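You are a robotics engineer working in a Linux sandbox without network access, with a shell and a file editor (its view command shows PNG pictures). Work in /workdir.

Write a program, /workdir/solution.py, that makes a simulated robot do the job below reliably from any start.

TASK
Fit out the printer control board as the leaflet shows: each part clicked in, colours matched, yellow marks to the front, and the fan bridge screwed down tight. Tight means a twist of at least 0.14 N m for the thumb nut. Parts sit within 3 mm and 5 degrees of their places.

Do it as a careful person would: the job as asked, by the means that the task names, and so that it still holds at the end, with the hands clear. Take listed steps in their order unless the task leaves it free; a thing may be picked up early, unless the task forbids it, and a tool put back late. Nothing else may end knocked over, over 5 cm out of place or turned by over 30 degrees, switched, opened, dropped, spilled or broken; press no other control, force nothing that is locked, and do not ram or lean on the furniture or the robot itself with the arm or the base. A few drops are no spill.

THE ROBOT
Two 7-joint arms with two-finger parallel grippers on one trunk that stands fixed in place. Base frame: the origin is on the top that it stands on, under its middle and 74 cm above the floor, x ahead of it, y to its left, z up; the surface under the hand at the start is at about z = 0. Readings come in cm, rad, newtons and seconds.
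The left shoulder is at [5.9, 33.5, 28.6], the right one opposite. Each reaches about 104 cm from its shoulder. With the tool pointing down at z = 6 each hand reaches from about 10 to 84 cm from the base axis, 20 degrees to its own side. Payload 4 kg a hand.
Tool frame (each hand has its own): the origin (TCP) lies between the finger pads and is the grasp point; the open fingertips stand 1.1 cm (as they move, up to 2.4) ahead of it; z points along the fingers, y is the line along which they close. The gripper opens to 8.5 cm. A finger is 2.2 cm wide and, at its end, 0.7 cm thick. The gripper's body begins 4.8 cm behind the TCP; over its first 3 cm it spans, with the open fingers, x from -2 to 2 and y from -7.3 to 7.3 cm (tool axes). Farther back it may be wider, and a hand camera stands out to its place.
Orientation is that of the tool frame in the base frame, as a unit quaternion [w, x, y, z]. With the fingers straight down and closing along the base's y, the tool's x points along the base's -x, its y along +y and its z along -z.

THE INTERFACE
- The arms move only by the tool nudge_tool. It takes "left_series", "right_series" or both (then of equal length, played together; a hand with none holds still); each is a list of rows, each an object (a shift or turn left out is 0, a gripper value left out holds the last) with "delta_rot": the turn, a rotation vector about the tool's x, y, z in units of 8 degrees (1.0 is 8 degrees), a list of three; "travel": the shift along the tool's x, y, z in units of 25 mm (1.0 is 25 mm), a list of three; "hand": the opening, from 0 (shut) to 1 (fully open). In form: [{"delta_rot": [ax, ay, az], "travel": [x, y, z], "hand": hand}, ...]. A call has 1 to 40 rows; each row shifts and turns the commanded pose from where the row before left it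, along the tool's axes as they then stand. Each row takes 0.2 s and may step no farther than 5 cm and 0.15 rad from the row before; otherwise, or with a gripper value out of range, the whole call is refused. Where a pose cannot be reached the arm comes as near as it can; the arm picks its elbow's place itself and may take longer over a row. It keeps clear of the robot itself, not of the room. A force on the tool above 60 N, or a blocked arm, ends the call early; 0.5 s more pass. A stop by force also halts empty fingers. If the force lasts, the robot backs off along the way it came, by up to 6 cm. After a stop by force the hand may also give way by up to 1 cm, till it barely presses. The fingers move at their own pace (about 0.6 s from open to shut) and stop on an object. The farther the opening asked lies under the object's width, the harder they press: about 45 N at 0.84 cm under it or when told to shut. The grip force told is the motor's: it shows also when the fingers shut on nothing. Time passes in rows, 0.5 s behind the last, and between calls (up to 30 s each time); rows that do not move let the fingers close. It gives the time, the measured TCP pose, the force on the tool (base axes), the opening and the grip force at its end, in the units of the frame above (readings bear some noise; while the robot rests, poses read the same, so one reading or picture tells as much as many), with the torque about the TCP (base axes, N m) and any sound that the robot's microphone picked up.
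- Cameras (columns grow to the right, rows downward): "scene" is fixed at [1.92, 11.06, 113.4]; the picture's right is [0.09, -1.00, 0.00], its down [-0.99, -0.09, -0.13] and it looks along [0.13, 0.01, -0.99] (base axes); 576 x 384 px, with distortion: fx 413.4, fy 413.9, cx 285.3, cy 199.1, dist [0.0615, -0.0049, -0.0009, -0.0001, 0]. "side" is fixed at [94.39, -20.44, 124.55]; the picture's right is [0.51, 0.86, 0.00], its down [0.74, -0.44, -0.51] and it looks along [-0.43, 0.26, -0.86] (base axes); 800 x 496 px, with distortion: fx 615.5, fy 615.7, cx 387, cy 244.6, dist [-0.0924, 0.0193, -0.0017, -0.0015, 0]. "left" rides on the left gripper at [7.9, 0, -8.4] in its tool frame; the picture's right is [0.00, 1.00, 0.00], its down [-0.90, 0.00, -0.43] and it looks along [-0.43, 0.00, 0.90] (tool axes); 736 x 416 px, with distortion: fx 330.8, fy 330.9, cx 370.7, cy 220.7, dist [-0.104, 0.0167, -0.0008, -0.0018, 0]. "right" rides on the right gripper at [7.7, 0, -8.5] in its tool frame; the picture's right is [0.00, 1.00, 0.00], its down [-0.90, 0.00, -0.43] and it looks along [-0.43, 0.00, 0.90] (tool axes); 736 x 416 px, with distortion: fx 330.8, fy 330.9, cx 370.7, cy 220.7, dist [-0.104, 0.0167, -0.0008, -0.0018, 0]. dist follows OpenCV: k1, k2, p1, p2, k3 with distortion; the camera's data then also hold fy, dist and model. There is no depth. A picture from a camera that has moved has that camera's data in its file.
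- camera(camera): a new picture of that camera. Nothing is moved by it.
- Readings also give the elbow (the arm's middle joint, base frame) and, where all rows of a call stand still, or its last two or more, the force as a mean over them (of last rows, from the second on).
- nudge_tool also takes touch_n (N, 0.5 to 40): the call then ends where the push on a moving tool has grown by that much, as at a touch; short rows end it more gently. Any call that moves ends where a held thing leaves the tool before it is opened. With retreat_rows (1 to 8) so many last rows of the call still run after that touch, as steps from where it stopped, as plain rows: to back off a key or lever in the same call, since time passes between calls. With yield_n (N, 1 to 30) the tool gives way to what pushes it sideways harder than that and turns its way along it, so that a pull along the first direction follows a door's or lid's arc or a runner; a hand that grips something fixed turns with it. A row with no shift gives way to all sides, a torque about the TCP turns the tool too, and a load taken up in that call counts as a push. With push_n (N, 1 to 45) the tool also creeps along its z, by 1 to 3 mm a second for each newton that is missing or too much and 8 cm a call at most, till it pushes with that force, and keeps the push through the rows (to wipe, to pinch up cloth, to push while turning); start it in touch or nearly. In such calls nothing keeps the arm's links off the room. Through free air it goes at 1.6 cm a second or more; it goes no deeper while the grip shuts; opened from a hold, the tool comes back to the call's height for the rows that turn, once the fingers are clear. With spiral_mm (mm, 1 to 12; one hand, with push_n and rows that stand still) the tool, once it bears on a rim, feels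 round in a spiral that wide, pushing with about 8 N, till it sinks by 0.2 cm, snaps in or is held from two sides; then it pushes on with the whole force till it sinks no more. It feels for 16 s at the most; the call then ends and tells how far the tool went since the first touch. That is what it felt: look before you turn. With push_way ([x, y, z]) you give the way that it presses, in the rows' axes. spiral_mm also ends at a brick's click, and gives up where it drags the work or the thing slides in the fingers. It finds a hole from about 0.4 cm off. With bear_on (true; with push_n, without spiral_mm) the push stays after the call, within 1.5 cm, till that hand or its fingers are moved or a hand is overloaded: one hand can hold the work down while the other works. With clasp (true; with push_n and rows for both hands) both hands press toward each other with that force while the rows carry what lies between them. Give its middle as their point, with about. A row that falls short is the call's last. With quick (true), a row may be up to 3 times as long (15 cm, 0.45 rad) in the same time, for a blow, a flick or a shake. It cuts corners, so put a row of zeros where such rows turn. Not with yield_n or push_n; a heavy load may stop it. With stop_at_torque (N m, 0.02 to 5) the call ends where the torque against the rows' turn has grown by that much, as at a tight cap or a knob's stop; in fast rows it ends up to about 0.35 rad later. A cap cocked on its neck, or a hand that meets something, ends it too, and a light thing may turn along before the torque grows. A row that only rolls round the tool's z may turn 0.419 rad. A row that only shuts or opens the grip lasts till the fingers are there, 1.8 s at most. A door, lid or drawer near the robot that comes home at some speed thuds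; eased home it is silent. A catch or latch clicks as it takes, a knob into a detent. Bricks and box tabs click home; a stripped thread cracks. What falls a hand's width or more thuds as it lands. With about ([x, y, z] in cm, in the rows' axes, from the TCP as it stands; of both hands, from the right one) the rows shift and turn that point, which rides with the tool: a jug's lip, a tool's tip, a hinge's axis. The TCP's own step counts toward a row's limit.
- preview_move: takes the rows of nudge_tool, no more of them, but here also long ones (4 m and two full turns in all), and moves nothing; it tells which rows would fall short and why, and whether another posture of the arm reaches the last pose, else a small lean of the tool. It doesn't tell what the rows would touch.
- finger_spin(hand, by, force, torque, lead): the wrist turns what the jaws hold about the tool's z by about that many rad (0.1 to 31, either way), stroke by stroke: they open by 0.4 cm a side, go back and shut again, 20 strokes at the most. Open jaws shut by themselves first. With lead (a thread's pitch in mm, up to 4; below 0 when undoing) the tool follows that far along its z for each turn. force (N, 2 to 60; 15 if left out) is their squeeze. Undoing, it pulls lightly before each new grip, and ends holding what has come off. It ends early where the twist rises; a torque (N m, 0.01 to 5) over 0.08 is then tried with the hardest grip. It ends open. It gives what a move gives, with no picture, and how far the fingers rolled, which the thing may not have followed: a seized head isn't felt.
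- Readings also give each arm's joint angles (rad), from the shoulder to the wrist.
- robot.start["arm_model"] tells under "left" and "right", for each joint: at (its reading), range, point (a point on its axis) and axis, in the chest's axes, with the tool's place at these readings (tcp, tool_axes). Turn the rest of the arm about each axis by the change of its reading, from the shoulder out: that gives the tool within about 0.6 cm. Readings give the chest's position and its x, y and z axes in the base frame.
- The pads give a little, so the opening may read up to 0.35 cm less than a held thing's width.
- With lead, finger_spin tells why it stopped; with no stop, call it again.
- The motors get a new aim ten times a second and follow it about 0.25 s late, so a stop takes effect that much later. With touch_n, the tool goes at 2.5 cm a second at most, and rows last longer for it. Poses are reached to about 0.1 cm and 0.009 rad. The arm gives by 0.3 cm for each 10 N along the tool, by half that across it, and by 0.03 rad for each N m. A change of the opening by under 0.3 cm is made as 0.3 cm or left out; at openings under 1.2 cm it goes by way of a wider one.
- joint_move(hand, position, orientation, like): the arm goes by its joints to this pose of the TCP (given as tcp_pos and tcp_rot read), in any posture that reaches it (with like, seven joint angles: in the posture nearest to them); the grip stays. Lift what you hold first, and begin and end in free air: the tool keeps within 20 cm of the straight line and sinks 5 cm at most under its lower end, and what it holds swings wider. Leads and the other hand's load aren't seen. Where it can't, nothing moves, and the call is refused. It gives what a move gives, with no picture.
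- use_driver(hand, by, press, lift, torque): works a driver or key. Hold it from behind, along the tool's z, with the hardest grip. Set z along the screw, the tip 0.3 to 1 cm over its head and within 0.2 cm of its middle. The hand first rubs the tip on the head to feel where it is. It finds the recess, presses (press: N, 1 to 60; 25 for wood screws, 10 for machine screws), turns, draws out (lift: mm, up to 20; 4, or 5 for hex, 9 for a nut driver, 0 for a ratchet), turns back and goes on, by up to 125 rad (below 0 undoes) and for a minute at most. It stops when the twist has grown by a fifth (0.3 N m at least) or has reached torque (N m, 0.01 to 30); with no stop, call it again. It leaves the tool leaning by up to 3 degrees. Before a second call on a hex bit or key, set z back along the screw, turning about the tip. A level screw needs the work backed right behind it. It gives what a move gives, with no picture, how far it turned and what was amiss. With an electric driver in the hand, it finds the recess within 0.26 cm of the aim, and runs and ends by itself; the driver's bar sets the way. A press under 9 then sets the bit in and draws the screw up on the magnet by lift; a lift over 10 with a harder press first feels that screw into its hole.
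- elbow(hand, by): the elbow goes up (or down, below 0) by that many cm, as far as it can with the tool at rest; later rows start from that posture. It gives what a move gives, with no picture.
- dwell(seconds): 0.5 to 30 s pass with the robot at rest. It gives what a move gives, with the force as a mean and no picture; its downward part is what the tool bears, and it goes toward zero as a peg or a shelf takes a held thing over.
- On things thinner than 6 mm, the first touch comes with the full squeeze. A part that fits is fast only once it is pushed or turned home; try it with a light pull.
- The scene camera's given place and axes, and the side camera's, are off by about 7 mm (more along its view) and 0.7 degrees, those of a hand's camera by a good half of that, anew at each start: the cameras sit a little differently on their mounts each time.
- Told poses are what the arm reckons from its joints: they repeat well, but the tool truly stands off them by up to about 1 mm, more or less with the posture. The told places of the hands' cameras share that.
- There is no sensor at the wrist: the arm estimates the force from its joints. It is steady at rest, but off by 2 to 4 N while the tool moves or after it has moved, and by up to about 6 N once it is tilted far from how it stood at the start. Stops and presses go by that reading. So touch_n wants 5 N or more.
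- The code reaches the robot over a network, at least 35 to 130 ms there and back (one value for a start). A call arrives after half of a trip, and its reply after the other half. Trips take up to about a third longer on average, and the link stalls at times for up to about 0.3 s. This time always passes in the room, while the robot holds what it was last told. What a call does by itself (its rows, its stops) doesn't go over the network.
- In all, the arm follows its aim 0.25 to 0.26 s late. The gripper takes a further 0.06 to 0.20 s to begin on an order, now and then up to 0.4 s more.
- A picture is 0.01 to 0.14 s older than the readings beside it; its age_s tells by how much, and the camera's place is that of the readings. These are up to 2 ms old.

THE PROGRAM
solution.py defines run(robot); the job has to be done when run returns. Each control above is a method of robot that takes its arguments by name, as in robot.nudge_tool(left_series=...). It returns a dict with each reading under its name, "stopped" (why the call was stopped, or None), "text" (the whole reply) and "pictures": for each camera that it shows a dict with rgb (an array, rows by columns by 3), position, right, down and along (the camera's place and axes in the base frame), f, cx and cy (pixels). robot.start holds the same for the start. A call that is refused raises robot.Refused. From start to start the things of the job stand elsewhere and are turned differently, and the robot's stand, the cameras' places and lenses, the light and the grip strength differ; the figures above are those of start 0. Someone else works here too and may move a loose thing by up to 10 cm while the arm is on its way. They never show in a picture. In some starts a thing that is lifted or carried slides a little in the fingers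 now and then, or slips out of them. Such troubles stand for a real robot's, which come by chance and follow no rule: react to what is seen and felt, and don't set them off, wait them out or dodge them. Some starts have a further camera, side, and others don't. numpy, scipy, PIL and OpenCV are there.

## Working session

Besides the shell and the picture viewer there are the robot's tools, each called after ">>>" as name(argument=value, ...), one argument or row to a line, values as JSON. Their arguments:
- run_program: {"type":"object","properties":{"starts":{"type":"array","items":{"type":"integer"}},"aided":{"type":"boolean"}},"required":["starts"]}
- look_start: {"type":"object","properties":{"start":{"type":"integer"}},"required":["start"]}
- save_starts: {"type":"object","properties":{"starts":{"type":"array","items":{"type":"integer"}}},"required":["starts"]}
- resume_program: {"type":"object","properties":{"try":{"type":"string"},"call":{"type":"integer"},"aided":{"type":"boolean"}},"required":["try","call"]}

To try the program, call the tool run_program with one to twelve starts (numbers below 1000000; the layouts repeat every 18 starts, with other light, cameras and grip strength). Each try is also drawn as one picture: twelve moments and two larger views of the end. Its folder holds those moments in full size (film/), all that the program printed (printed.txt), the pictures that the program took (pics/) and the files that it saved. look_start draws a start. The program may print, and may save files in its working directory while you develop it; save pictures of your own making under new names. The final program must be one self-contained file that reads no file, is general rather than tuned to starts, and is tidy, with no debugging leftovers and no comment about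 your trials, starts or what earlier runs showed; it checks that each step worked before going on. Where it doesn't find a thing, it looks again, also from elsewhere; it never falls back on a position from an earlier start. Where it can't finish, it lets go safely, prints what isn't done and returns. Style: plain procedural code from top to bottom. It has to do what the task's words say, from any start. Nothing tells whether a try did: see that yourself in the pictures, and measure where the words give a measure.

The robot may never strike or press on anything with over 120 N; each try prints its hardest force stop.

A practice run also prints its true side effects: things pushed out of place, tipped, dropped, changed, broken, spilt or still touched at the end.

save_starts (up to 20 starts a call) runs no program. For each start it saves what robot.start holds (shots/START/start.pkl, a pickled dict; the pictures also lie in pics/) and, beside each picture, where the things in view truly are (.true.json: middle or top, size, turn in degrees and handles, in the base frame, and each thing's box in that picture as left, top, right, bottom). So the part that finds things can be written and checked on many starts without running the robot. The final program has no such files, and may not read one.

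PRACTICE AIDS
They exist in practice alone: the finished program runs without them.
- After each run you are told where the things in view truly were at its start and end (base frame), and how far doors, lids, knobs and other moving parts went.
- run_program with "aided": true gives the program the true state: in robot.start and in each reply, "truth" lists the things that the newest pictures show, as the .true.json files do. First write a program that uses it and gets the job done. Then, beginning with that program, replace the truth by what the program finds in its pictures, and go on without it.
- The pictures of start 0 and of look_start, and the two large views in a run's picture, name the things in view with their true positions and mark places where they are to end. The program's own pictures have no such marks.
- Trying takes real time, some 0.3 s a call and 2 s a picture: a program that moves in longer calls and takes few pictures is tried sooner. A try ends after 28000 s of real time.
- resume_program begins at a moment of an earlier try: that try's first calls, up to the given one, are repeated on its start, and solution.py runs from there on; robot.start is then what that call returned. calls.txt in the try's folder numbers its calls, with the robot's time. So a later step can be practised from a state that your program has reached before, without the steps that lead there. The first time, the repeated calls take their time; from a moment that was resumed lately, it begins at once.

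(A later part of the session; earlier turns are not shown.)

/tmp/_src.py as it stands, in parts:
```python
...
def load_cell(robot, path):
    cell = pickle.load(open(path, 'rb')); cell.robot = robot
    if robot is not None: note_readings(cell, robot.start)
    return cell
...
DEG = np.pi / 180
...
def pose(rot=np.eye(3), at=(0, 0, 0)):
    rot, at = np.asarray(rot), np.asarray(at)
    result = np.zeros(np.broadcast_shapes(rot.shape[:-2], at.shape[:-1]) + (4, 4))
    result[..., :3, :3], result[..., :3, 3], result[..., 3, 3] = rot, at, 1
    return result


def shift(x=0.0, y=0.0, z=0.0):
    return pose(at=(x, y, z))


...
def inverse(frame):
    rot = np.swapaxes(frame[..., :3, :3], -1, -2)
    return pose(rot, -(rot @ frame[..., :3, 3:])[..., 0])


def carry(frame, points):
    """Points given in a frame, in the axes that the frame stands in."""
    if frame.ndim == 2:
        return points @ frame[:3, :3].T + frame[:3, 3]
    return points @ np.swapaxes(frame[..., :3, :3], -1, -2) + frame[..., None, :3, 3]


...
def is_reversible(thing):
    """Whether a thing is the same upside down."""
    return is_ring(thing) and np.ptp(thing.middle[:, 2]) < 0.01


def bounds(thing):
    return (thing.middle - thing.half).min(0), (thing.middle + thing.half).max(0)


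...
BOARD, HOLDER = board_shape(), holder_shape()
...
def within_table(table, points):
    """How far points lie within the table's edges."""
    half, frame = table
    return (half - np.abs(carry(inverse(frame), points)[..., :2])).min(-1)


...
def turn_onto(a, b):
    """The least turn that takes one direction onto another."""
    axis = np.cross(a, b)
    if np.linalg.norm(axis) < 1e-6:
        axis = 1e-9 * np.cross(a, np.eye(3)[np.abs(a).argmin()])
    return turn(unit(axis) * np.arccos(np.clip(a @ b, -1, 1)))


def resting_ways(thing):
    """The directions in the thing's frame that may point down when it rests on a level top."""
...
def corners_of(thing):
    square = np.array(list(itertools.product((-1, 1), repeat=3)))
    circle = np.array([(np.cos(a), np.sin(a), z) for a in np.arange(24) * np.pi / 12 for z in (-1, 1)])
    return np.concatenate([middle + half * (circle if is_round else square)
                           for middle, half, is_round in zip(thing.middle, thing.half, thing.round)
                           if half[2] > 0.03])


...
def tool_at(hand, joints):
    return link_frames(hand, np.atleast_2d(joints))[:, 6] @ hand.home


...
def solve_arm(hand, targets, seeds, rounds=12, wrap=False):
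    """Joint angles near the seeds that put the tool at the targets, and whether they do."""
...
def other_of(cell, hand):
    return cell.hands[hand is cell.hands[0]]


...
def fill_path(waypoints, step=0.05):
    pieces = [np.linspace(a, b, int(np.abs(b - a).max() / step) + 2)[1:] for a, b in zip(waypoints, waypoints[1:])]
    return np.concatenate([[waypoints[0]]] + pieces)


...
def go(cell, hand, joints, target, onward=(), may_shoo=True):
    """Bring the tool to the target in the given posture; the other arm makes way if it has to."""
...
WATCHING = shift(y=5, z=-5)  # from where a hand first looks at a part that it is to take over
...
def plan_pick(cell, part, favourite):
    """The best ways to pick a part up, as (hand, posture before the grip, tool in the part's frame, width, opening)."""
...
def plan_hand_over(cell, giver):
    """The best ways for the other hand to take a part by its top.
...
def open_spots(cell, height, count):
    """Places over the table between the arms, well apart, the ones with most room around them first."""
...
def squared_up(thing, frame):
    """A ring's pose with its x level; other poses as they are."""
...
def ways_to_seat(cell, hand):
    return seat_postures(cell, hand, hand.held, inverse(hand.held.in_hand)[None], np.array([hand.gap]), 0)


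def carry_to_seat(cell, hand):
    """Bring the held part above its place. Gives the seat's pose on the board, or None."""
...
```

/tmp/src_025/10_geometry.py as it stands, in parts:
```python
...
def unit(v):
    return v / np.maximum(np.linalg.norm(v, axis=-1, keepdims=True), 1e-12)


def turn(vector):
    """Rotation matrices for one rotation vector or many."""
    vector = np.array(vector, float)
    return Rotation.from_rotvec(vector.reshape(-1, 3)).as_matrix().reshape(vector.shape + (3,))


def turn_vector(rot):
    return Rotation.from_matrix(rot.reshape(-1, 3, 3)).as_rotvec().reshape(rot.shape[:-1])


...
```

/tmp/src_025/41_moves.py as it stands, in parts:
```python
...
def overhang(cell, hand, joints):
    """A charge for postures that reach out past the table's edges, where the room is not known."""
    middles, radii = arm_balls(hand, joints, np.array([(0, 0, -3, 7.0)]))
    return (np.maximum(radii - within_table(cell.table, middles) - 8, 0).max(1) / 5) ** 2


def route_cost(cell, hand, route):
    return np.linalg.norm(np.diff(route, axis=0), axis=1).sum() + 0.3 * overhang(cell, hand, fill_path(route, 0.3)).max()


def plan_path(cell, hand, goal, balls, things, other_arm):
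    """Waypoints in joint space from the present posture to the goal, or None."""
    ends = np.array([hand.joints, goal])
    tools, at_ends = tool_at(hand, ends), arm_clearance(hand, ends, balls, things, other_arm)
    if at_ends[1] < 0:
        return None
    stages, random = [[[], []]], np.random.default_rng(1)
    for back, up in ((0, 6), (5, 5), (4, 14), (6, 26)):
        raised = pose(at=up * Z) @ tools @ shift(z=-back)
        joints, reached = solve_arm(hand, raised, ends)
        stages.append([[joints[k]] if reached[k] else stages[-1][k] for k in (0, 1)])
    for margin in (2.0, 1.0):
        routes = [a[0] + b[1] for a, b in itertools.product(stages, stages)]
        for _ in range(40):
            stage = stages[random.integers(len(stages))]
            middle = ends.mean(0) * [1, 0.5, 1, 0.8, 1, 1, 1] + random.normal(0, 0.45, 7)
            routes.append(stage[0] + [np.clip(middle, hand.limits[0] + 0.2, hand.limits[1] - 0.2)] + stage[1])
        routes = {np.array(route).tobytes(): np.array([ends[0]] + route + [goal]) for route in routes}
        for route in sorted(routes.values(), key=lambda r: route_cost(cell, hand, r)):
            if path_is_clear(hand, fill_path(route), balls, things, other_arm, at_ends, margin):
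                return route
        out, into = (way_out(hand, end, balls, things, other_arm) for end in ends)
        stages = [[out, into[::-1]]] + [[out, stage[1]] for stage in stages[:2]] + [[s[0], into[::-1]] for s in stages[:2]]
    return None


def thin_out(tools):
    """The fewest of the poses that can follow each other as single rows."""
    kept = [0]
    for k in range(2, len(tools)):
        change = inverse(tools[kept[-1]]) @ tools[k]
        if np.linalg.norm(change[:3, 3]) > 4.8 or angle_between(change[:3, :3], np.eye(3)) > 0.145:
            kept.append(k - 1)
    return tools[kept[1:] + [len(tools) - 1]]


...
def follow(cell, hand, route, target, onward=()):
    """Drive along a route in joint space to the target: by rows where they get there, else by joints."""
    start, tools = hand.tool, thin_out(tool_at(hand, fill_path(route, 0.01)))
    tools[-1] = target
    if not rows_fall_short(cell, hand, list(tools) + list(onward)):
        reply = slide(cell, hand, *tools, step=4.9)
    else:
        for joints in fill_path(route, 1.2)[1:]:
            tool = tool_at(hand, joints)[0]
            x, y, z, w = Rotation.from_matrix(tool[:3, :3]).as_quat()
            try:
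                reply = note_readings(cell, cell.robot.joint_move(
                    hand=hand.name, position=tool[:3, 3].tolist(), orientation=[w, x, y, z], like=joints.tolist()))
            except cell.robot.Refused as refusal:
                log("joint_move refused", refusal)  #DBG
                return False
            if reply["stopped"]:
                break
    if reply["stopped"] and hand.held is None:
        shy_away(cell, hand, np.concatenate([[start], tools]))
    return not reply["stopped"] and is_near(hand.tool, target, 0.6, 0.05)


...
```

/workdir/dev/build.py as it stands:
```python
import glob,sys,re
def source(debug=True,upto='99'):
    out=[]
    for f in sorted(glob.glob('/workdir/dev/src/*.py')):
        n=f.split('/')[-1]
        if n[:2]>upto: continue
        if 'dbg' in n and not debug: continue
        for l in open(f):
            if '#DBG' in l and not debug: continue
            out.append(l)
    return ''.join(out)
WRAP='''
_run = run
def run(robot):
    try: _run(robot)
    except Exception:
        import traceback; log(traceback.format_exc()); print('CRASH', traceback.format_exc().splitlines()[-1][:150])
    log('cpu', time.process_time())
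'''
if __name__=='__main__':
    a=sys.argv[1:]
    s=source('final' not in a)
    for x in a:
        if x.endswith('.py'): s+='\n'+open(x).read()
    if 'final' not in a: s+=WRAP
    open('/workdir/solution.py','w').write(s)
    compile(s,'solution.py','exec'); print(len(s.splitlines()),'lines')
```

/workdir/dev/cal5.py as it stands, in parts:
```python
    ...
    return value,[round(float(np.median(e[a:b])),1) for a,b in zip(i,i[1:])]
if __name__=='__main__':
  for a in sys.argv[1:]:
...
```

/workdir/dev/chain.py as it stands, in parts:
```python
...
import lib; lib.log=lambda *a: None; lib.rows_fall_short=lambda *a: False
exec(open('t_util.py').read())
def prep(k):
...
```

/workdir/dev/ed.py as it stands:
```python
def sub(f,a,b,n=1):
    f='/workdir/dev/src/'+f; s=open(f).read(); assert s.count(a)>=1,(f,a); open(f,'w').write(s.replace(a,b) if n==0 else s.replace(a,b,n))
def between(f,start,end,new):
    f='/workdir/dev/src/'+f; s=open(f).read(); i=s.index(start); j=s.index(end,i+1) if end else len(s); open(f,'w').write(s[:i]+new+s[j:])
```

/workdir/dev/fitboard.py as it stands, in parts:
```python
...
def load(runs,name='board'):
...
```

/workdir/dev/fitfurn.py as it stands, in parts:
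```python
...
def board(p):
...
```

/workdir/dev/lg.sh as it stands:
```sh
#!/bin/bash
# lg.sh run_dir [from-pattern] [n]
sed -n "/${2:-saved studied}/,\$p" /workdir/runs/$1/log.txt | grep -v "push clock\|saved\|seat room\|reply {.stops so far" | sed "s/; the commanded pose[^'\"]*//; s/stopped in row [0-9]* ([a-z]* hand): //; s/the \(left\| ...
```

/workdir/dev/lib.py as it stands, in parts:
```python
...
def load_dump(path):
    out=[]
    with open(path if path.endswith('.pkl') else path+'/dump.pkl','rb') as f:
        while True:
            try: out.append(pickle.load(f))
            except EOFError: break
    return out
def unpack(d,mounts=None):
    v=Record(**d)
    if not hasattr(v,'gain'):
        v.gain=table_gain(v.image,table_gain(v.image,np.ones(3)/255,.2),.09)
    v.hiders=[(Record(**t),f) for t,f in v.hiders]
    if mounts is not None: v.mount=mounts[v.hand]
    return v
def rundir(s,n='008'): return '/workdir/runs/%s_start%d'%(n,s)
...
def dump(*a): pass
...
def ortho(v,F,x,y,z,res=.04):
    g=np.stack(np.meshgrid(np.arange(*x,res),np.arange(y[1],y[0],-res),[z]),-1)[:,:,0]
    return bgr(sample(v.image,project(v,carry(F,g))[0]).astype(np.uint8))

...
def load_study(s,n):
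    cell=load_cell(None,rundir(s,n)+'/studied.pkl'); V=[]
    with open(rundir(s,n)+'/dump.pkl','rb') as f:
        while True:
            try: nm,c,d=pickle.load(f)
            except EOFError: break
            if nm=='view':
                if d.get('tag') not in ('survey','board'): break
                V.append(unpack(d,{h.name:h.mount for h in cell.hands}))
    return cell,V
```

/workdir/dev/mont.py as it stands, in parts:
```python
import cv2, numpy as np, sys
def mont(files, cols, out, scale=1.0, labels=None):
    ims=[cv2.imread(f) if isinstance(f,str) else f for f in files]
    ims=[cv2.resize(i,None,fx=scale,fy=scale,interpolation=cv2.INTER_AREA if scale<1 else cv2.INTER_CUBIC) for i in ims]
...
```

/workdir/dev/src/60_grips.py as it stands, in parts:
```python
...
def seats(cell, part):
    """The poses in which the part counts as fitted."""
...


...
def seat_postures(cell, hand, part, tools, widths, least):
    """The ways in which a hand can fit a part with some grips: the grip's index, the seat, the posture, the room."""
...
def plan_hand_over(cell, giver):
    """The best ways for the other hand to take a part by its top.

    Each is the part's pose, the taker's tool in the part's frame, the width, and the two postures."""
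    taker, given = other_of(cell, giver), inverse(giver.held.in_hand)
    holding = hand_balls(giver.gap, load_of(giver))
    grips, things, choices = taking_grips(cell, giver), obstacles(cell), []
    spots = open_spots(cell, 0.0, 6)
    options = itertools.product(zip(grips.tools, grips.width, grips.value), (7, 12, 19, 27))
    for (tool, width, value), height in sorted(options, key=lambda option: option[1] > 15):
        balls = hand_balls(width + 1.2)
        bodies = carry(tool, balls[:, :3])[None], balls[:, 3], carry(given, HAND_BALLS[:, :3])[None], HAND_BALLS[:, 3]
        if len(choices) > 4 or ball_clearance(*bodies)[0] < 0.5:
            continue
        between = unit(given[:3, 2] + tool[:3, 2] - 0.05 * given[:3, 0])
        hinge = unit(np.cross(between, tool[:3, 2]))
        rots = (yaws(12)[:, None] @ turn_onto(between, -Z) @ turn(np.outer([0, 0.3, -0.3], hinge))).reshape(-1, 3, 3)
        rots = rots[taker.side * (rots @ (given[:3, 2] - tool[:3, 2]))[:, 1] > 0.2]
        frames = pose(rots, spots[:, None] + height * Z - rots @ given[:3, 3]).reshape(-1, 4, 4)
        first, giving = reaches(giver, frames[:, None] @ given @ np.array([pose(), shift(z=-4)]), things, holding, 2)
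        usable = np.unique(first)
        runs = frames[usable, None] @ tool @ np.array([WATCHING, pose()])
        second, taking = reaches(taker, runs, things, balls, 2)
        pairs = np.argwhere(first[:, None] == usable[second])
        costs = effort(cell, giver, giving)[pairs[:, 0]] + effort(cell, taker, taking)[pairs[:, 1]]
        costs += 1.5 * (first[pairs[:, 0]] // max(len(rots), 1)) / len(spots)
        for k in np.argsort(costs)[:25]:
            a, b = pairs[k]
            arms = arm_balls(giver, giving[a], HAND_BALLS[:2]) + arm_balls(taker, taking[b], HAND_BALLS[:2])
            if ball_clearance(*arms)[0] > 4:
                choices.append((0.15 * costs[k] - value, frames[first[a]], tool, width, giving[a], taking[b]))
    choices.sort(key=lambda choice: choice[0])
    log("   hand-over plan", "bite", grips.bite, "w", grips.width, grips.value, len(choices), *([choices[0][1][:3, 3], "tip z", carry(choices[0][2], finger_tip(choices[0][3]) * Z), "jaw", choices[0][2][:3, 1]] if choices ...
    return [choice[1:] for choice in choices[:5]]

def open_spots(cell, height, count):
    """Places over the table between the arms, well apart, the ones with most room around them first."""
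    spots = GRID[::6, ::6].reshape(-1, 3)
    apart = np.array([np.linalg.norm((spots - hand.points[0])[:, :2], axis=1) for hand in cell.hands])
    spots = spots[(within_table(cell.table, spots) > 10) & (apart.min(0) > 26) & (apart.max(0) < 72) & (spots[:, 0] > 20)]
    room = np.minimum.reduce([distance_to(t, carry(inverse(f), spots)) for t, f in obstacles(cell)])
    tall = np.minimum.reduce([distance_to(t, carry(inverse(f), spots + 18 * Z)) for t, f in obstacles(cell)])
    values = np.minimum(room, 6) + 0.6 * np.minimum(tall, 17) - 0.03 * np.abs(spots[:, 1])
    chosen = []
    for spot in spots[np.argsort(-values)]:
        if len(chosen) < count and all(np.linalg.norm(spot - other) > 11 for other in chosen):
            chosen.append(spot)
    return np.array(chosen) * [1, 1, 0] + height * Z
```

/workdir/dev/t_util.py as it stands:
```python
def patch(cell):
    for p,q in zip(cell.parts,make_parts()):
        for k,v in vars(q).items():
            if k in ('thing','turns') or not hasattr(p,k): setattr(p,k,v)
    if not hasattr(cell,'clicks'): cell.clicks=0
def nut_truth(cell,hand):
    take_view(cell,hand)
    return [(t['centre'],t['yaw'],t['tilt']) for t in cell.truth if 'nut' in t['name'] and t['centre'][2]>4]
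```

```bash
cd /workdir/dev; export OMP_NUM_THREADS=1 PYTHONPATH=.:$PYTHONPATH; cp -r src /tmp/src_026; cat > carry.py <<'E'
# offline: plans whole jobs and records the paths along which parts are carried
from lib import *
import lib; lib.log=lambda *a: None; lib.rows_fall_short=lambda *a: False
exec(open('t_util.py').read())
PATHS=[]
def fake_follow(cell,hand,route,target,onward=()):
    if hand.held is not None:
        P=tool_at(hand,fill_path(route,0.02))[:,:3,3]; PATHS.append((hand.held.name,hand.name,P,np.abs(np.diff(route,axis=0)).max(1).sum()))
    hand.joints=route[-1]; hand.tool=target; return True
lib.follow=fake_follow
def put(hand,target):
    j,ok=solve_arm(hand,target[None],hand.joints[None]); hand.joints=j[0]; hand.tool=target
def job(cell,part):
    for attempt in range(3):
        for hand,posture,tool,width,opening in plan_pick(cell,part,None):
            target=part.frame@tool; hand.gap=opening
            if go(cell,hand,posture,target@shift(z=-3),onward=[target]): break
        else: return 'N'
        hand.held,part.in_hand,hand.gap=part,inverse(tool),width-0.1
        put(hand,shift(z=4)@target)
        if not len(ways_to_seat(cell,hand).grip):
            giver,taker=hand,other_of(cell,hand)
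            for frame,tool,width,giving,taking in plan_hand_over(cell,giver):
                if go(cell,giver,giving,frame@inverse(part.in_hand)):
                    taker.gap=width+2.5
                    if go(cell,taker,taking,frame@tool@WATCHING,onward=[frame@tool],may_shoo=False): break
            else:
                ways=[w for w in resting_ways(part.thing) if inverse(part.in_hand)[:3,2]@w>np.cos(58*DEG)]
                hand.held=None
                if not ways: return '?'
                way=min(ways,key=lambda w:-abs(w[2]) if is_reversible(part.thing) else w[2])
                part.frame=squared_up(part.thing,pose(turn_onto(way,-Z),open_spots(cell,0.,1)[0]+(corners_of(part.thing)@way).max()*Z)); continue
            put(taker,frame@tool); giver.held=None; put(giver,giver.tool@shift(z=-5)); hand=taker
            hand.held,part.in_hand,hand.gap=part,inverse(tool),width-0.1
        ok=carry_to_seat(cell,hand) is not None; hand.held=None; put(hand,shift(z=3)@hand.tool)
        return '.' if ok else 'X'
    return 'L'
if __name__=='__main__':
    out={}
    for s in map(int,sys.argv[2:]):
        cell=load_cell(None,rundir(s,'026')+'/studied.pkl'); patch(cell); cell.setbacks=0; cell.random=np.random.default_rng(0); PATHS.clear(); o=''; t0=time.time()
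        for part in cell.parts:
            o+=job(cell,part) if part.frame is not None else '-'; part.frame=cell.board@part.place; part.fitted=True
        L=np.concatenate([np.linalg.norm(np.diff(p[2],axis=0),axis=1) for p in PATHS]); P=np.concatenate([p[2][1:] for p in PATHS]); e=within_table(cell.table,P)
        print(s,s%18,o,'n %d len %4.0f joint %3.0f | above15 %4.0f above25 %4.0f | edge<15 %3.0f edge<8 %3.0f | margin<z %3.0f'%(len(PATHS),L.sum(),sum(p[3] for p in PATHS),L[P[:,2]>15].sum(),L[P[:,2]>25].sum(),L[e<15].sum(),L[e<8].sum(),L[e<P[:,2]+5].sum()),'%.0fs'%(time.time()-t0),flush=True)
        out[s]=(list(PATHS),cell.table,cell.board,cell.furniture)
    pickle.dump(out,open('/tmp/carry_%s.pkl'%sys.argv[1],'wb'))
E
(python3 carry.py old_a 140 141 142 143 > /tmp/ca.txt 2>&1 &) ; timeout 560 python3 carry.py old_b 145 146 147 150 ; cat /tmp/ca.txt
```

```text
145 1 ..N............ n 23 len 2044 joint  55 | above15 1232 above25  780 | edge<15 742 edge<8 331 | margin<z 1143 57s
146 2 ............... n 23 len 1128 joint  39 | above15  424 above25  266 | edge<15  90 edge<8   0 | margin<z 354 49s
147 3 ............... n 25 len  983 joint  42 | above15  242 above25   66 | edge<15  41 edge<8   9 | margin<z 115 74s
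150 6 ............... n 26 len 1034 joint  46 | above15  346 above25  121 | edge<15   6 edge<8   0 | margin<z 197 56s
140 14 ............... n 22 len 1122 joint  42 | above15  559 above25  473 | edge<15 437 edge<8 370 | margin<z 545 66s
141 15 ............... n 25 len 1265 joint  51 | above15  527 above25  175 | edge<15  18 edge<8   0 | margin<z 285 52s
142 16 ............... n 23 len 1087 joint  37 | above15  326 above25  172 | edge<15  79 edge<8  35 | margin<z 198 59s
```

```bash
cd /workdir/dev; export OMP_NUM_THREADS=1 PYTHONPATH=.:$PYTHONPATH; sleep 20; cat /tmp/ca.txt; cat > cplot.py <<'E'
from lib import *
ims=[]
for n in sys.argv[1:]:
  for s,(paths,table,board,fur) in pickle.load(open('/tmp/carry_%s.pkl'%n,'rb')).items():
    im=np.full((330,480,3),255,np.uint8); px=lambda P:np.c_[270-2.8*P[:,1],250-2.8*P[:,0]].round().astype(np.int32)
    sq=np.array([[-1,-1,0],[1,-1,0],[1,1,0],[-1,1,0]])
    cv2.polylines(im,[px(carry(table[1],sq*np.r_[table[0],0]))],True,(0,0,0))
    for k,(t,f) in fur.items():
        if k in('board','foot','holder','rest'):
            lo,hi=bounds(t); cv2.polylines(im,[px(carry(f,(lo+hi)/2+sq*(hi-lo)/2))],True,(120,120,120))
    for y in(-33.5,33.5): cv2.circle(im,tuple(px(np.array([[5.9,y]]))[0]),14,(0,0,0))
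    for name,h,P,j in paths:
        Q=px(P)
        for a,b,z in zip(Q,Q[1:],P[:,2]): cv2.line(im,tuple(a),tuple(b),(0,160,0) if z<15 else (255,120,0) if z<25 else (0,0,255) if z<40 else (200,0,200))
    cv2.putText(im,'%s %d'%(n,s),(3,14),0,.5,(0,0,0),1); ims.append(im)
mont(ims,3,'/workdir/viz/carry.png',1)
E
python3 cplot.py old_a old_b
```

```text
140 14 ............... n 22 len 1122 joint  42 | above15  559 above25  473 | edge<15 437 edge<8 370 | margin<z 545 66s
141 15 ............... n 25 len 1265 joint  51 | above15  527 above25  175 | edge<15  18 edge<8   0 | margin<z 285 52s
142 16 ............... n 23 len 1087 joint  37 | above15  326 above25  172 | edge<15  79 edge<8  35 | margin<z 198 59s
143 17 ............... n 23 len 1889 joint  53 | above15 1127 above25  769 | edge<15 411 edge<8 146 | margin<z 960 65s
```

View /workdir/viz/carry.png

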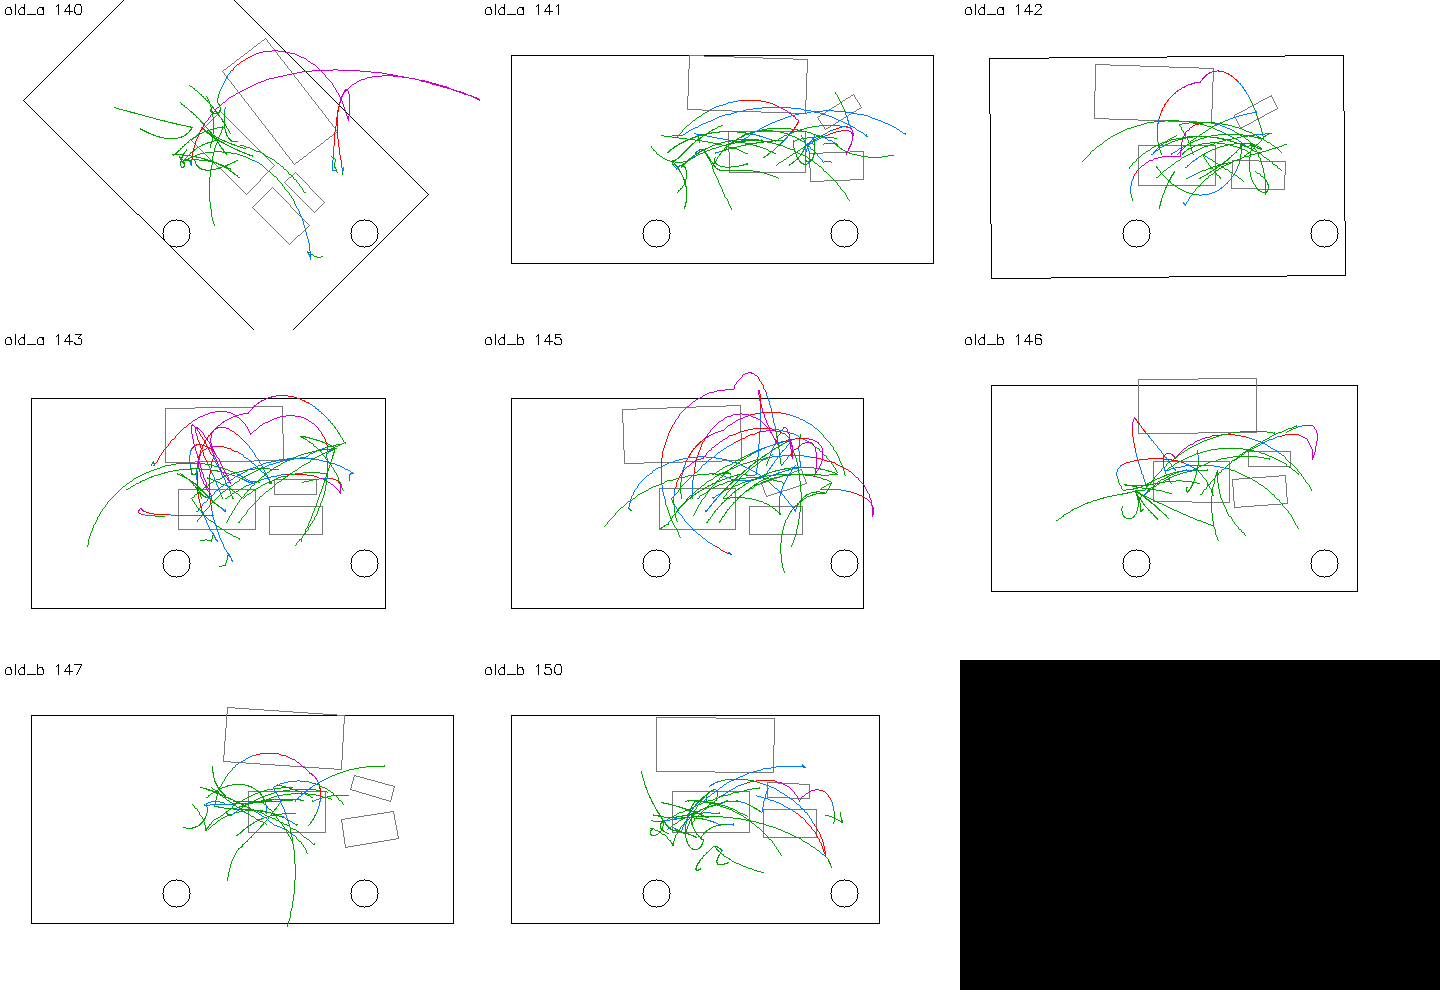

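```bash
cd /workdir/dev; export OMP_NUM_THREADS=1 PYTHONPATH=.:$PYTHONPATH; cat ed.py; cat > /tmp/e.py <<'E'
from ed import *
between('41_moves.py','def route_cost','def plan_path','''def hazard(cell, places):
    """How bad it would be to lose a part at these places: from high up it bounces far, and near an edge it is gone."""
    heights = places[..., 2]
    return (heights / 15) ** 2 + 3 * np.clip((heights + 12 - within_table(cell.table, places)) / 10, 0, 3)


def route_cost(cell, hand, route):
    path = fill_path(route, 0.2)
    load = 0 if hand.held is None else hazard(cell, tool_at(hand, path)[:, :3, 3]).mean()
    return np.linalg.norm(np.diff(route, axis=0), axis=1).sum() * (1 + load) + 0.3 * overhang(cell, hand, path).max()


def low_routes(hand, ends):
    """Routes between two postures on which the tool keeps to a straight or bowed line, a little above its ends."""
    shares = np.linspace(0, 1, 9)[:, None]
    seeds, (first, last) = ends[0] + shares * (ends[1] - ends[0]), tool_at(hand, ends)
    rots = np.array([tool_at(hand, seeds)[:, :3, :3],
                     first[:3, :3] @ turn(shares * turn_vector(first[:3, :3].T @ last[:3, :3]))])
    way = (last - first)[:3, 3]
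    bow = np.sin(np.pi * shares) * unit(np.cross(Z, way) + 1e-6)
    lines = np.array([first[:3, 3] + shares * way + up * Z + side * bow
                      for up in (0, 4, 9, 15) for side in (0, 8, -8, 16, -16)])
    targets = pose(rots[:, None], lines).reshape(-1, 4, 4)
    joints, reached = solve_arm(hand, targets, np.tile(seeds, (len(targets) // len(seeds), 1)))
    joints, reached = joints.reshape(-1, len(seeds), 7), reached.reshape(-1, len(seeds))
    return [list(route[good]) for route, good in zip(joints, reached)]


''')
sub('41_moves.py','''    for margin in (2.0, 1.0):
        routes = [a[0] + b[1] for a, b in itertools.product(stages, stages)]
''','''    low = [] if hand.held is None else low_routes(hand, ends)
    for margin in (2.0, 1.0):
        routes = low + [a[0] + b[1] for a, b in itertools.product(stages, stages)]
''')
E
python3 /tmp/e.py; grep -n "def pose" -A10 src/10_geometry.py; (python3 carry.py n1_a 140 143 > /tmp/ca.txt 2>&1 &) ; timeout 560 python3 carry.py n1_b 145 146 ; sleep 15; cat /tmp/ca.txt
```

```text
def sub(f,a,b,n=1):
    f='/workdir/dev/src/'+f; s=open(f).read(); assert s.count(a)>=1,(f,a); open(f,'w').write(s.replace(a,b) if n==0 else s.replace(a,b,n))
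def between(f,start,end,new):
    f='/workdir/dev/src/'+f; s=open(f).read(); i=s.index(start); j=s.index(end,i+1) if end else len(s); open(f,'w').write(s[:i]+new+s[j:])
28:def pose(rot=np.eye(3), at=(0, 0, 0)):
29-    rot, at = np.asarray(rot), np.asarray(at)
30-    result = np.zeros(np.broadcast_shapes(rot.shape[:-2], at.shape[:-1]) + (4, 4))
31-    result[..., :3, :3], result[..., :3, 3], result[..., 3, 3] = rot, at, 1
32-    return result
33-
34-
35-def shift(x=0.0, y=0.0, z=0.0):
36-    return pose(at=(x, y, z))
37-
38-
145 1 ..N............ n 23 len 1219 joint  54 | above15  164 above25   83 | edge<15 143 edge<8  48 | margin<z 166 65s
146 2 ............... n 23 len  750 joint  40 | above15    8 above25    0 | edge<15   0 edge<8   0 | margin<z   0 55s
140 14 ............... n 22 len  733 joint  39 | above15  180 above25   78 | edge<15   5 edge<8   0 | margin<z 103 78s
```

```bash
cd /workdir/dev; export OMP_NUM_THREADS=1 PYTHONPATH=.:$PYTHONPATH; sleep 30; cat /tmp/ca.txt; python3 cplot.py n1_a n1_b; cat > /tmp/hi.py <<'E'
from lib import *
for n in sys.argv[1:]:
  for s,(paths,table,board,fur) in pickle.load(open('/tmp/carry_%s.pkl'%n,'rb')).items():
    for name,h,P,j in paths:
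        if P[:,2].max()>17 or within_table(table,P).min()<12: print(s,name,h,P[0].round(),P[-1].round(),'max z %.0f edge %.0f joint %.1f'%(P[:,2].max(),within_table(table,P).min(),j))
E
python3 /tmp/hi.py n1_a n1_b
```

```text
140 14 ............... n 22 len  733 joint  39 | above15  180 above25   78 | edge<15   5 edge<8   0 | margin<z 103 78s
143 17 ............... n 23 len 1073 joint  47 | above15   81 above25    0 | edge<15  15 edge<8   0 | margin<z  55 68s
140 blue fuse right [ 34. -22.   6.] [53. 19.  7.] max z 52 edge 15 joint 3.7
140 right spacer left [ -2. -19.   9.] [31.  4. 11.] max z 11 edge 11 joint 0.7
143 relay right [14. 25.  7.] [ 47. -23.   7.] max z 23 edge 16 joint 3.1
145 purple stepper driver left [18. 32.  7.] [ 35. -29.   7.] max z 11 edge 11 joint 3.0
145 purple stepper driver right [ 37. -34.   7.] [29. 25.  8.] max z 12 edge 7 joint 5.2
145 white stepper driver left [25. 43.  7.] [ 35. -29.   7.] max z 11 edge 11 joint 3.3
145 white stepper driver right [ 38. -31.  10.] [29. 13.  8.] max z 18 edge 10 joint 1.3
145 blue fuse left [32.  1.  6.] [ 35. -29.   7.] max z 7 edge 11 joint 1.1
145 blue fuse right [ 39. -31.   8.] [21. 26.  8.] max z 12 edge 9 joint 2.0
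145 green terminal block left [  3. -12.   7.] [ 35. -29.   7.] max z 7 edge 12 joint 2.1
145 green terminal block right [ 38. -31.  10.] [21. 16.  7.] max z 13 edge 10 joint 4.3
145 left thumb nut right [16. 25.  8.] [ 41. -11.  12.] max z 48 edge -3 joint 3.2
145 left thumb nut left [41. -6. 13.] [29. 28. 11.] max z 17 edge 24 joint 2.3
145 right thumb nut left [38. 13.  7.] [ 41. -11.  19.] max z 19 edge 24 joint 1.8
145 right thumb nut right [ 41. -16.  19.] [29. 10. 11.] max z 19 edge 24 joint 1.6
```

View /workdir/viz/carry.png

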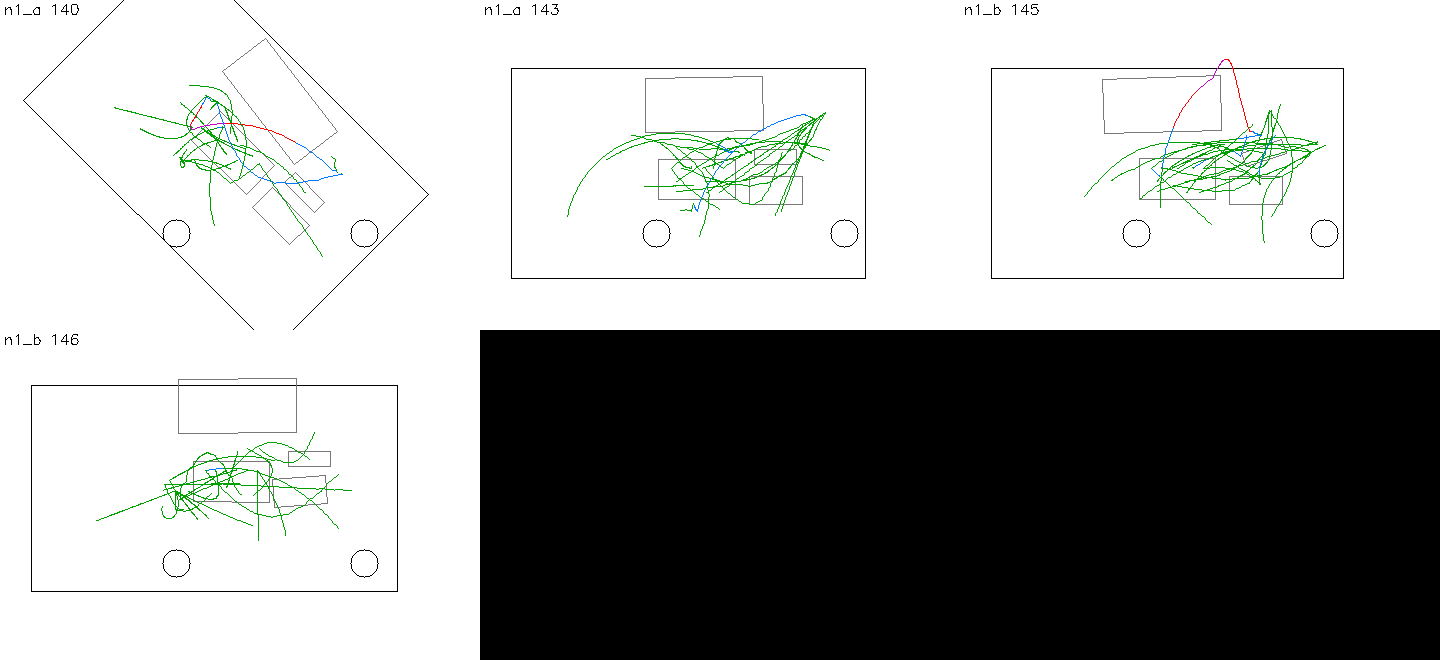

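```bash
cd /workdir/dev; export OMP_NUM_THREADS=1 PYTHONPATH=.:$PYTHONPATH; cat > /tmp/e.py <<'E'
from ed import *
between('41_moves.py','def hazard','def route_cost','''def hazard(cell, places):
    """How bad it would be to lose a part at these places.

    From high up it bounces far, near an edge it is gone, and on the board it is hard to get at."""
    heights, on_board = places[..., 2], np.abs(carry(inverse(cell.board), places)[..., :2]) - bounds(BOARD)[1][:2]
    return (heights / 15) ** 2 + 3 * np.clip((heights + 12 - within_table(cell.table, places)) / 10, 0, 3) + \\
        1.5 * np.clip(0.5 - on_board.max(-1) / 6, 0, 1)


''')
sub('41_moves.py','''def thin_out(tools):
    """The fewest of the poses that can follow each other as single rows."""''','''def thin_out(tools, step):
    """The fewest of the poses that can follow each other as single rows no longer than the step."""''')
sub('41_moves.py','np.linalg.norm(change[:3, 3]) > 4.8 or','np.linalg.norm(change[:3, 3]) > step or')
sub('41_moves.py','thin_out(tool_at(hand, fill_path(route, 0.01)))','thin_out(tool_at(hand, fill_path(route, 0.01)), 4.8 if hand.held is None else 3.2)')
sub('60_grips.py','''        costs += 1.5 * (first[pairs[:, 0]] // max(len(rots), 1)) / len(spots)
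''','''        costs += (detours + 3 * hazard(cell, spots + height * Z))[first[pairs[:, 0]] // max(len(rots), 1)]
''')
sub('60_grips.py','''    spots = open_spots(cell, 0.0, 6)
''','''    spots, ends = open_spots(cell, 0.0, 6), [giver.tool[:3, 3], seats(cell, giver.held)[0, :3, 3]]
    detours = 0.25 * np.arange(len(spots)) + 0.05 * np.linalg.norm(spots[:, None] - ends, axis=2).sum(1)
''')
sub('60_grips.py','''0.6 * np.minimum(tall, 17) - 0.03 * np.abs(spots[:, 1])''','''0.6 * np.minimum(tall, 17) - 0.03 * np.abs(spots[:, 1]) - hazard(cell, spots + 10 * Z)''')
E
python3 /tmp/e.py;  (python3 carry.py n1_a 140 143 141 148 > /tmp/ca.txt 2>&1 &) ; timeout 560 python3 carry.py n1_b 145 146 147 149; sleep 25; cat /tmp/ca.txt;  python3 cplot.py n1_a n1_b; python3 /tmp/hi.py n1_a n1_b
```

```text
145 1 ..N............ n 23 len  957 joint  60 | above15   23 above25    0 | edge<15   2 edge<8   0 | margin<z   3 61s
146 2 ............... n 23 len  735 joint  39 | above15   12 above25    0 | edge<15   0 edge<8   0 | margin<z   0 56s
147 3 ............... n 24 len  807 joint  42 | above15   45 above25    8 | edge<15  18 edge<8  10 | margin<z  29 57s
149 5 ............... n 24 len  777 joint  42 | above15   80 above25    0 | edge<15   2 edge<8   0 | margin<z   0 61s
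140 14 ............... n 22 len  822 joint  40 | above15  180 above25   78 | edge<15   5 edge<8   0 | margin<z 103 77s
143 17 ............... n 23 len 1099 joint  48 | above15  182 above25  120 | edge<15  71 edge<8  53 | margin<z 120 71s
141 15 ............... n 25 len  876 joint  47 | above15   35 above25    0 | edge<15  14 edge<8   0 | margin<z  16 60s
140 blue fuse right [ 34. -22.   6.] [53. 19.  7.] max z 52 edge 15 joint 3.7
140 right spacer left [ -2. -19.   9.] [31.  4. 11.] max z 11 edge 11 joint 0.7
143 relay right [14. 25.  7.] [ 47. -23.   7.] max z 23 edge 16 joint 3.1
147 right spacer left [-6. -6.  7.] [23. 10.  7.] max z 27 edge -1 joint 2.6
149 left spacer right [ 41. -41.   8.] [39. 13. 11.] max z 17 edge 14 joint 1.4
149 right thumb nut right [ 24. -38.   8.] [32. 25. 19.] max z 19 edge 17 joint 2.9
149 right thumb nut left [31. 30. 20.] [39. -5. 10.] max z 20 edge 29 joint 1.6
```

```bash
cd /workdir/dev; export OMP_NUM_THREADS=1 PYTHONPATH=.:$PYTHONPATH; sleep 15; cat /tmp/ca.txt | tail -1; python3 cplot.py n1_a n1_b; python3 /tmp/hi.py n1_a; W=200 ./lg.sh 026_start147 "==== red fuse" 48 | grep -v "push\|board seen"
```

```text
148 4 ............... n 23 len  943 joint  48 | above15   49 above25    0 | edge<15   4 edge<8   0 | margin<z  22 56s
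140 blue fuse right [ 34. -22.   6.] [53. 19.  7.] max z 52 edge 15 joint 3.7
140 right spacer left [ -2. -19.   9.] [31.  4. 11.] max z 11 edge 11 joint 0.7
143 purple stepper driver right [35. -0.  7.] [29. 25.  8.] max z 48 edge -11 joint 4.4
143 relay right [14. 25.  7.] [38. 28.  7.] max z 23 edge 24 joint 2.8
141 left thumb nut right [ 41. -55.   7.] [39.  3. 10.] max z 14 edge 10 joint 1.1
141 right thumb nut right [ 40. -22.   8.] [ 41. -23.  19.] max z 19 edge 29 joint 1.9
141 right thumb nut left [ 41. -18.  21.] [ 39. -15.  11.] max z 21 edge 28 joint 1.5
148 red stepper driver left [41. 18. 11.] [34. 21.  8.] max z 24 edge 25 joint 2.3
148 white stepper driver right [16. 19.  7.] [ 32. -23.   7.] max z 17 edge 18 joint 1.7
148 right thumb nut right [ 44. -24.  12.] [34. 10. 11.] max z 21 edge 16 joint 1.4
[ 657] ==== red fuse
[ 668] looked right 2 [ 21.23 -12.74 0.21] tilt 86.68 colours 3.53 edges 0.70
[ 668] pick plan left value 4.05 hold 0.28 bite 0.25 direct 0.00 pass 2.09 w 1.85 2.95 lean 0.00 jaw [1. 0. 0.] way [ 0. -1. -0.06] 8
[ 684] before grip [0.07 0.13 0. ] 4.37 0.74
[ 692] grip left 1.83 for 1.85
[ 694] in hand [-0.01 0. 0. ] [-0.03 0. 0.03] colours 3.32 edges 0.26 [4.41 3.66]
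[ 694] hand-over plan bite [0.43 0.43 0.49] w [0.51 0.51 1.91] [4.92 4.92 4.19] 25 [44.01 22.76 6.36] tip z [0. 0. 0.85] jaw [ 0. -1. 0.]
[ 710] offered [-0.09 -0.08 -0.01] [-0.16 -0.8 0.03] colours 1.55 edges 0.74 [3.36 2.66]
[ 719] grip right 0.52 for 0.51
[ 723] in hand [-0.03 -0.02 0. ] [ 0.01 -0.15 -0.05] colours 0.90 edges 0.90 [2.95 2.33]
[ 732] SLIPPED Slipped()
[ 732] search red fuse [35.93 1.21 0. ]
[ 734] reply {'stopped': 'the held thing left the tool'}
[ 844] search red fuse [35.93 1.21 0. ]
[ 853] candidate red fuse 2.05 [36.96 -4. 1.6 ] 
[ 853] candidate red fuse 1.85 [36.83 1.14 1.81] spare
[ 853] candidate red fuse 1.70 [34.38 3.37 1.63] spare
[ 860] looked right 2 [37.08 -4.15 0.86] tilt 30.80 colours 1.01 edges 0.85
[ 860] NO PICK
[ 886] looked right 2 [36.94 -4.06 1.16] tilt 45.20 colours 1.58 edges 0.88
[ 886] NO PICK
[ 914] looked right 2 [37.55 -3.91 1.42] tilt 92.89 colours 1.10 edges 0.93
[ 914] NO PICK
[ 937] looked right 2 [36.93 -3.97 1.51] tilt 89.91 colours 1.24 edges 0.92
[ 937] NO PICK
[ 937] shove plan 7 [(2.8, 'left', [0.5, 1.1], True), (2.8, 'right', [0.5, 1.1], True)]
[ 966] shoved to [37.35 -2.96 1.51] True
[ 976] looked right 2 [37.46 -3.95 1.18] tilt 74.39 colours 0.96 edges 0.80
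[ 976] NO PICK
[1000] looked right 2 [37.62 -3.62 1.16] tilt 76.02 colours 1.04 edges 0.82
[1000] NO PICK
[1024] looked right 2 [36.9 -3.95 1.43] tilt 88.87 colours 1.23 edges 0.93
[1024] NO PICK
[1046] looked right 2 [36.98 -3.93 1.43] tilt 72.35 colours 0.93 edges 0.87
[1046] NO PICK
[1072] looked right 2 [37.54 -4. 1.38] tilt 92.72 colours 1.08 edges 0.94
[1072] NO PICK
[1096] looked right 2 [36.92 -3.96 1.47] tilt 90.99 colours 1.35 edges 0.91
[1096] NO PICK
[1118] looked right 2 [36.9 -3.96 1.46] tilt 88.12 colours 1.13 edges 0.87
[1118] NO PICK
[1118] shove plan 4 [(4.2, 'left', [0.5, 1.1], True), (3.6, 'right', [0.5, 1.1], True)]
[1149] shoved to [37.31 -2.99 1.46] True
[1160] looked right 2 [37.22 -4.17 0.99] tilt 43.10 colours 0.58 edges 0.91
[1160] NO PICK
```

View /workdir/viz/carry.png

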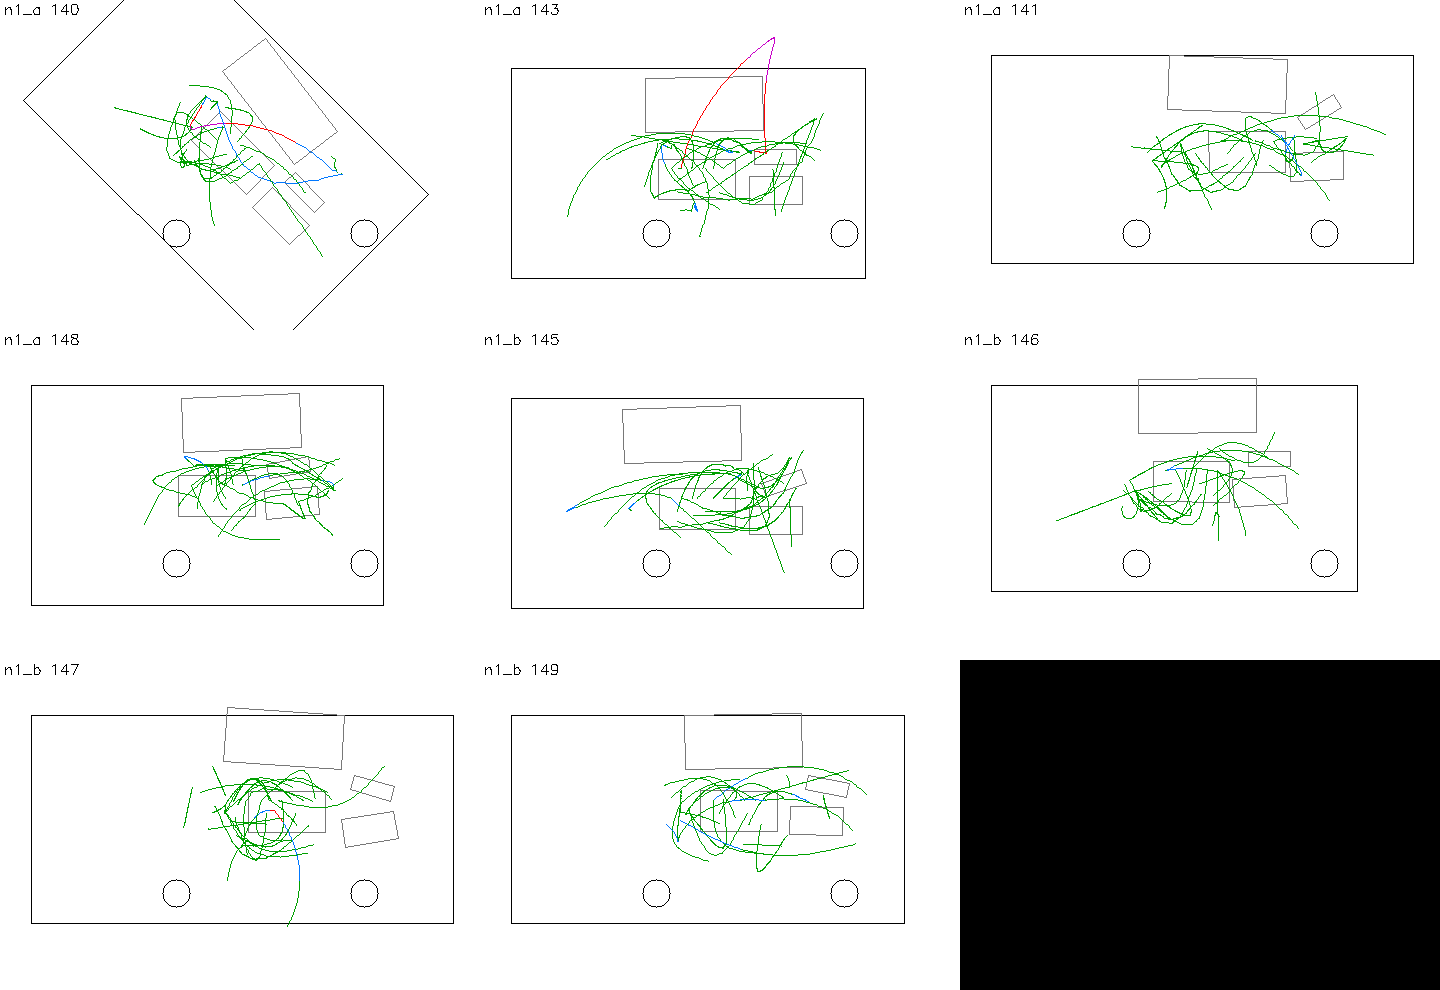

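```bash
cd /workdir/dev; export OMP_NUM_THREADS=1 PYTHONPATH=.:$PYTHONPATH; cat > /tmp/e.py <<'E'
from ed import *
sub('60_grips.py','''        costs += (detours + 3''','''        seated = seat_postures(cell, taker, giver.held, tool[None], np.array([width]), 0.12).joints
        costs += 1.5 * np.linalg.norm(taking[:, None] - seated, axis=2).min(1, initial=9)[pairs[:, 1]]
        costs += (detours + 3''')
E
python3 /tmp/e.py; sed -n 1,22p src/33_find.py; cat src/30_camera.py | sed -n 25,60p; cat > /tmp/lb.py <<'E'
from lib import *
cell=load_cell(None,rundir(147,'026')+'/studied.pkl'); M={h.name:h.mount for h in cell.hands}
V=[]
with open(rundir(147,'026')+'/dump.pkl','rb') as f:
    while True:
        nm,c,d=pickle.load(f)
        if c>890: break
        if nm=='view' and c>732: v=unpack(d,M); v.t=c; V.append(v)
pickle.dump(V,open('/tmp/v147.pkl','wb'))
print([(int(v.t),v.tag) for v in V])
ims=[]
for v in V:
    if int(v.t) in range(732,745) or v.t>845:
        im=ortho(v,cell.board,(-12,12),(-7,8),0,.035); cv2.putText(im,'%d'%v.t,(3,14),0,.5,(0,255,255),1); ims.append(im)
mont(ims[:6],2,'/workdir/viz/lb.png',1)
E
python3 /tmp/lb.py
```

```text
# ---------------------------------------------------------------- finding things

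GRID_STEP = 0.5
GRID = np.stack(np.meshgrid(np.arange(-10, 70, GRID_STEP), np.arange(-68, 86, GRID_STEP), [0.8]), -1)[:, :, 0]
FLAT = np.array([1, 1, 0, 0, 0, 1])


def gain_over(view, pixel, paint):
    """How much better each paint explains the pixels than the paints that are expected there."""
    odds = paint_odds(sample(view.image, pixel) * view.gain).reshape(len(paint), -1)
    expected = 0.8 * odds[np.arange(len(odds)), paint] + 0.2 * odds[:, VAGUE]
    return np.clip(np.log(0.95 * odds + 0.05 * odds[:, VAGUE:VAGUE + 1]) - np.log(expected)[:, None], -3, 3)


def table_map(views, known):
    """The mean evidence for each paint over a grid just above the table.

    Pale wood hardly differs from the table in colour, so its evidence is that of a light ridge."""
    total, count = 0, 0.7
    for view in views:
    return view.told @ twist(view.mount)


def project(view, points, camera=None):
    """Pixels and depths of base-frame points."""
    camera = camera_pose(view) if camera is None else camera
    seen = (points - camera[:3, 3]) @ camera[:3, :3]
    depth = seen[..., 2]
    x, y = (np.clip(seen[..., k] / np.maximum(depth, 1e-3), -1.8, 1.8) for k in (0, 1))
    k1, k2, p1, p2, k3 = view.lens
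    r2 = x * x + y * y
    gain = 1 + r2 * (k1 + r2 * (k2 + r2 * k3))
    bent = np.stack([x * gain + 2 * p1 * x * y + p2 * (r2 + 2 * x * x),
                     y * gain + 2 * p2 * x * y + p1 * (r2 + 2 * y * y)], -1)
    return bent * view.focal + view.centre, depth


def pixel_rays(view, pixels):
    matrix = np.array([[view.focal[0], 0, view.centre[0]], [0, view.focal[1], view.centre[1]], [0, 0, 1]])
    flat = cv2.undistortPoints(np.asarray(pixels, float).reshape(-1, 1, 2), matrix, view.lens)[:, 0]
    return unit(np.c_[flat, np.ones(len(flat))]) @ camera_pose(view)[:3, :3].T


def in_picture(view, pixel, depth, margin):
    size = np.array(view.image.shape[1::-1]) - 1
    return (depth > 1) & (pixel >= margin).all(-1) & (pixel <= size - margin).all(-1)


def sample(image, pixel):
    return cv2.remap(image, pixel.astype(np.float32), None, cv2.INTER_LINEAR,
                     borderMode=cv2.BORDER_REPLICATE).astype(np.float32)
[(742, 'survey'), (745, 'survey'), (752, 'survey'), (758, 'survey'), (761, 'survey'), (765, 'survey'), (771, 'survey'), (777, 'survey'), (780, 'survey'), (782, 'survey'), (792, 'survey'), (795, 'survey'), (801, 'survey'), (804, 'survey'), (808, 'survey'), (814, 'survey'), (820, 'survey'), (823, 'survey'), (829, 'survey'), (833, 'survey'), (837, 'survey'), (843, 'survey'), (850, 'survey'), (853, 'survey'), (858, 'survey'), (860, 'survey'), (884, 'survey'), (886, 'survey')]
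```

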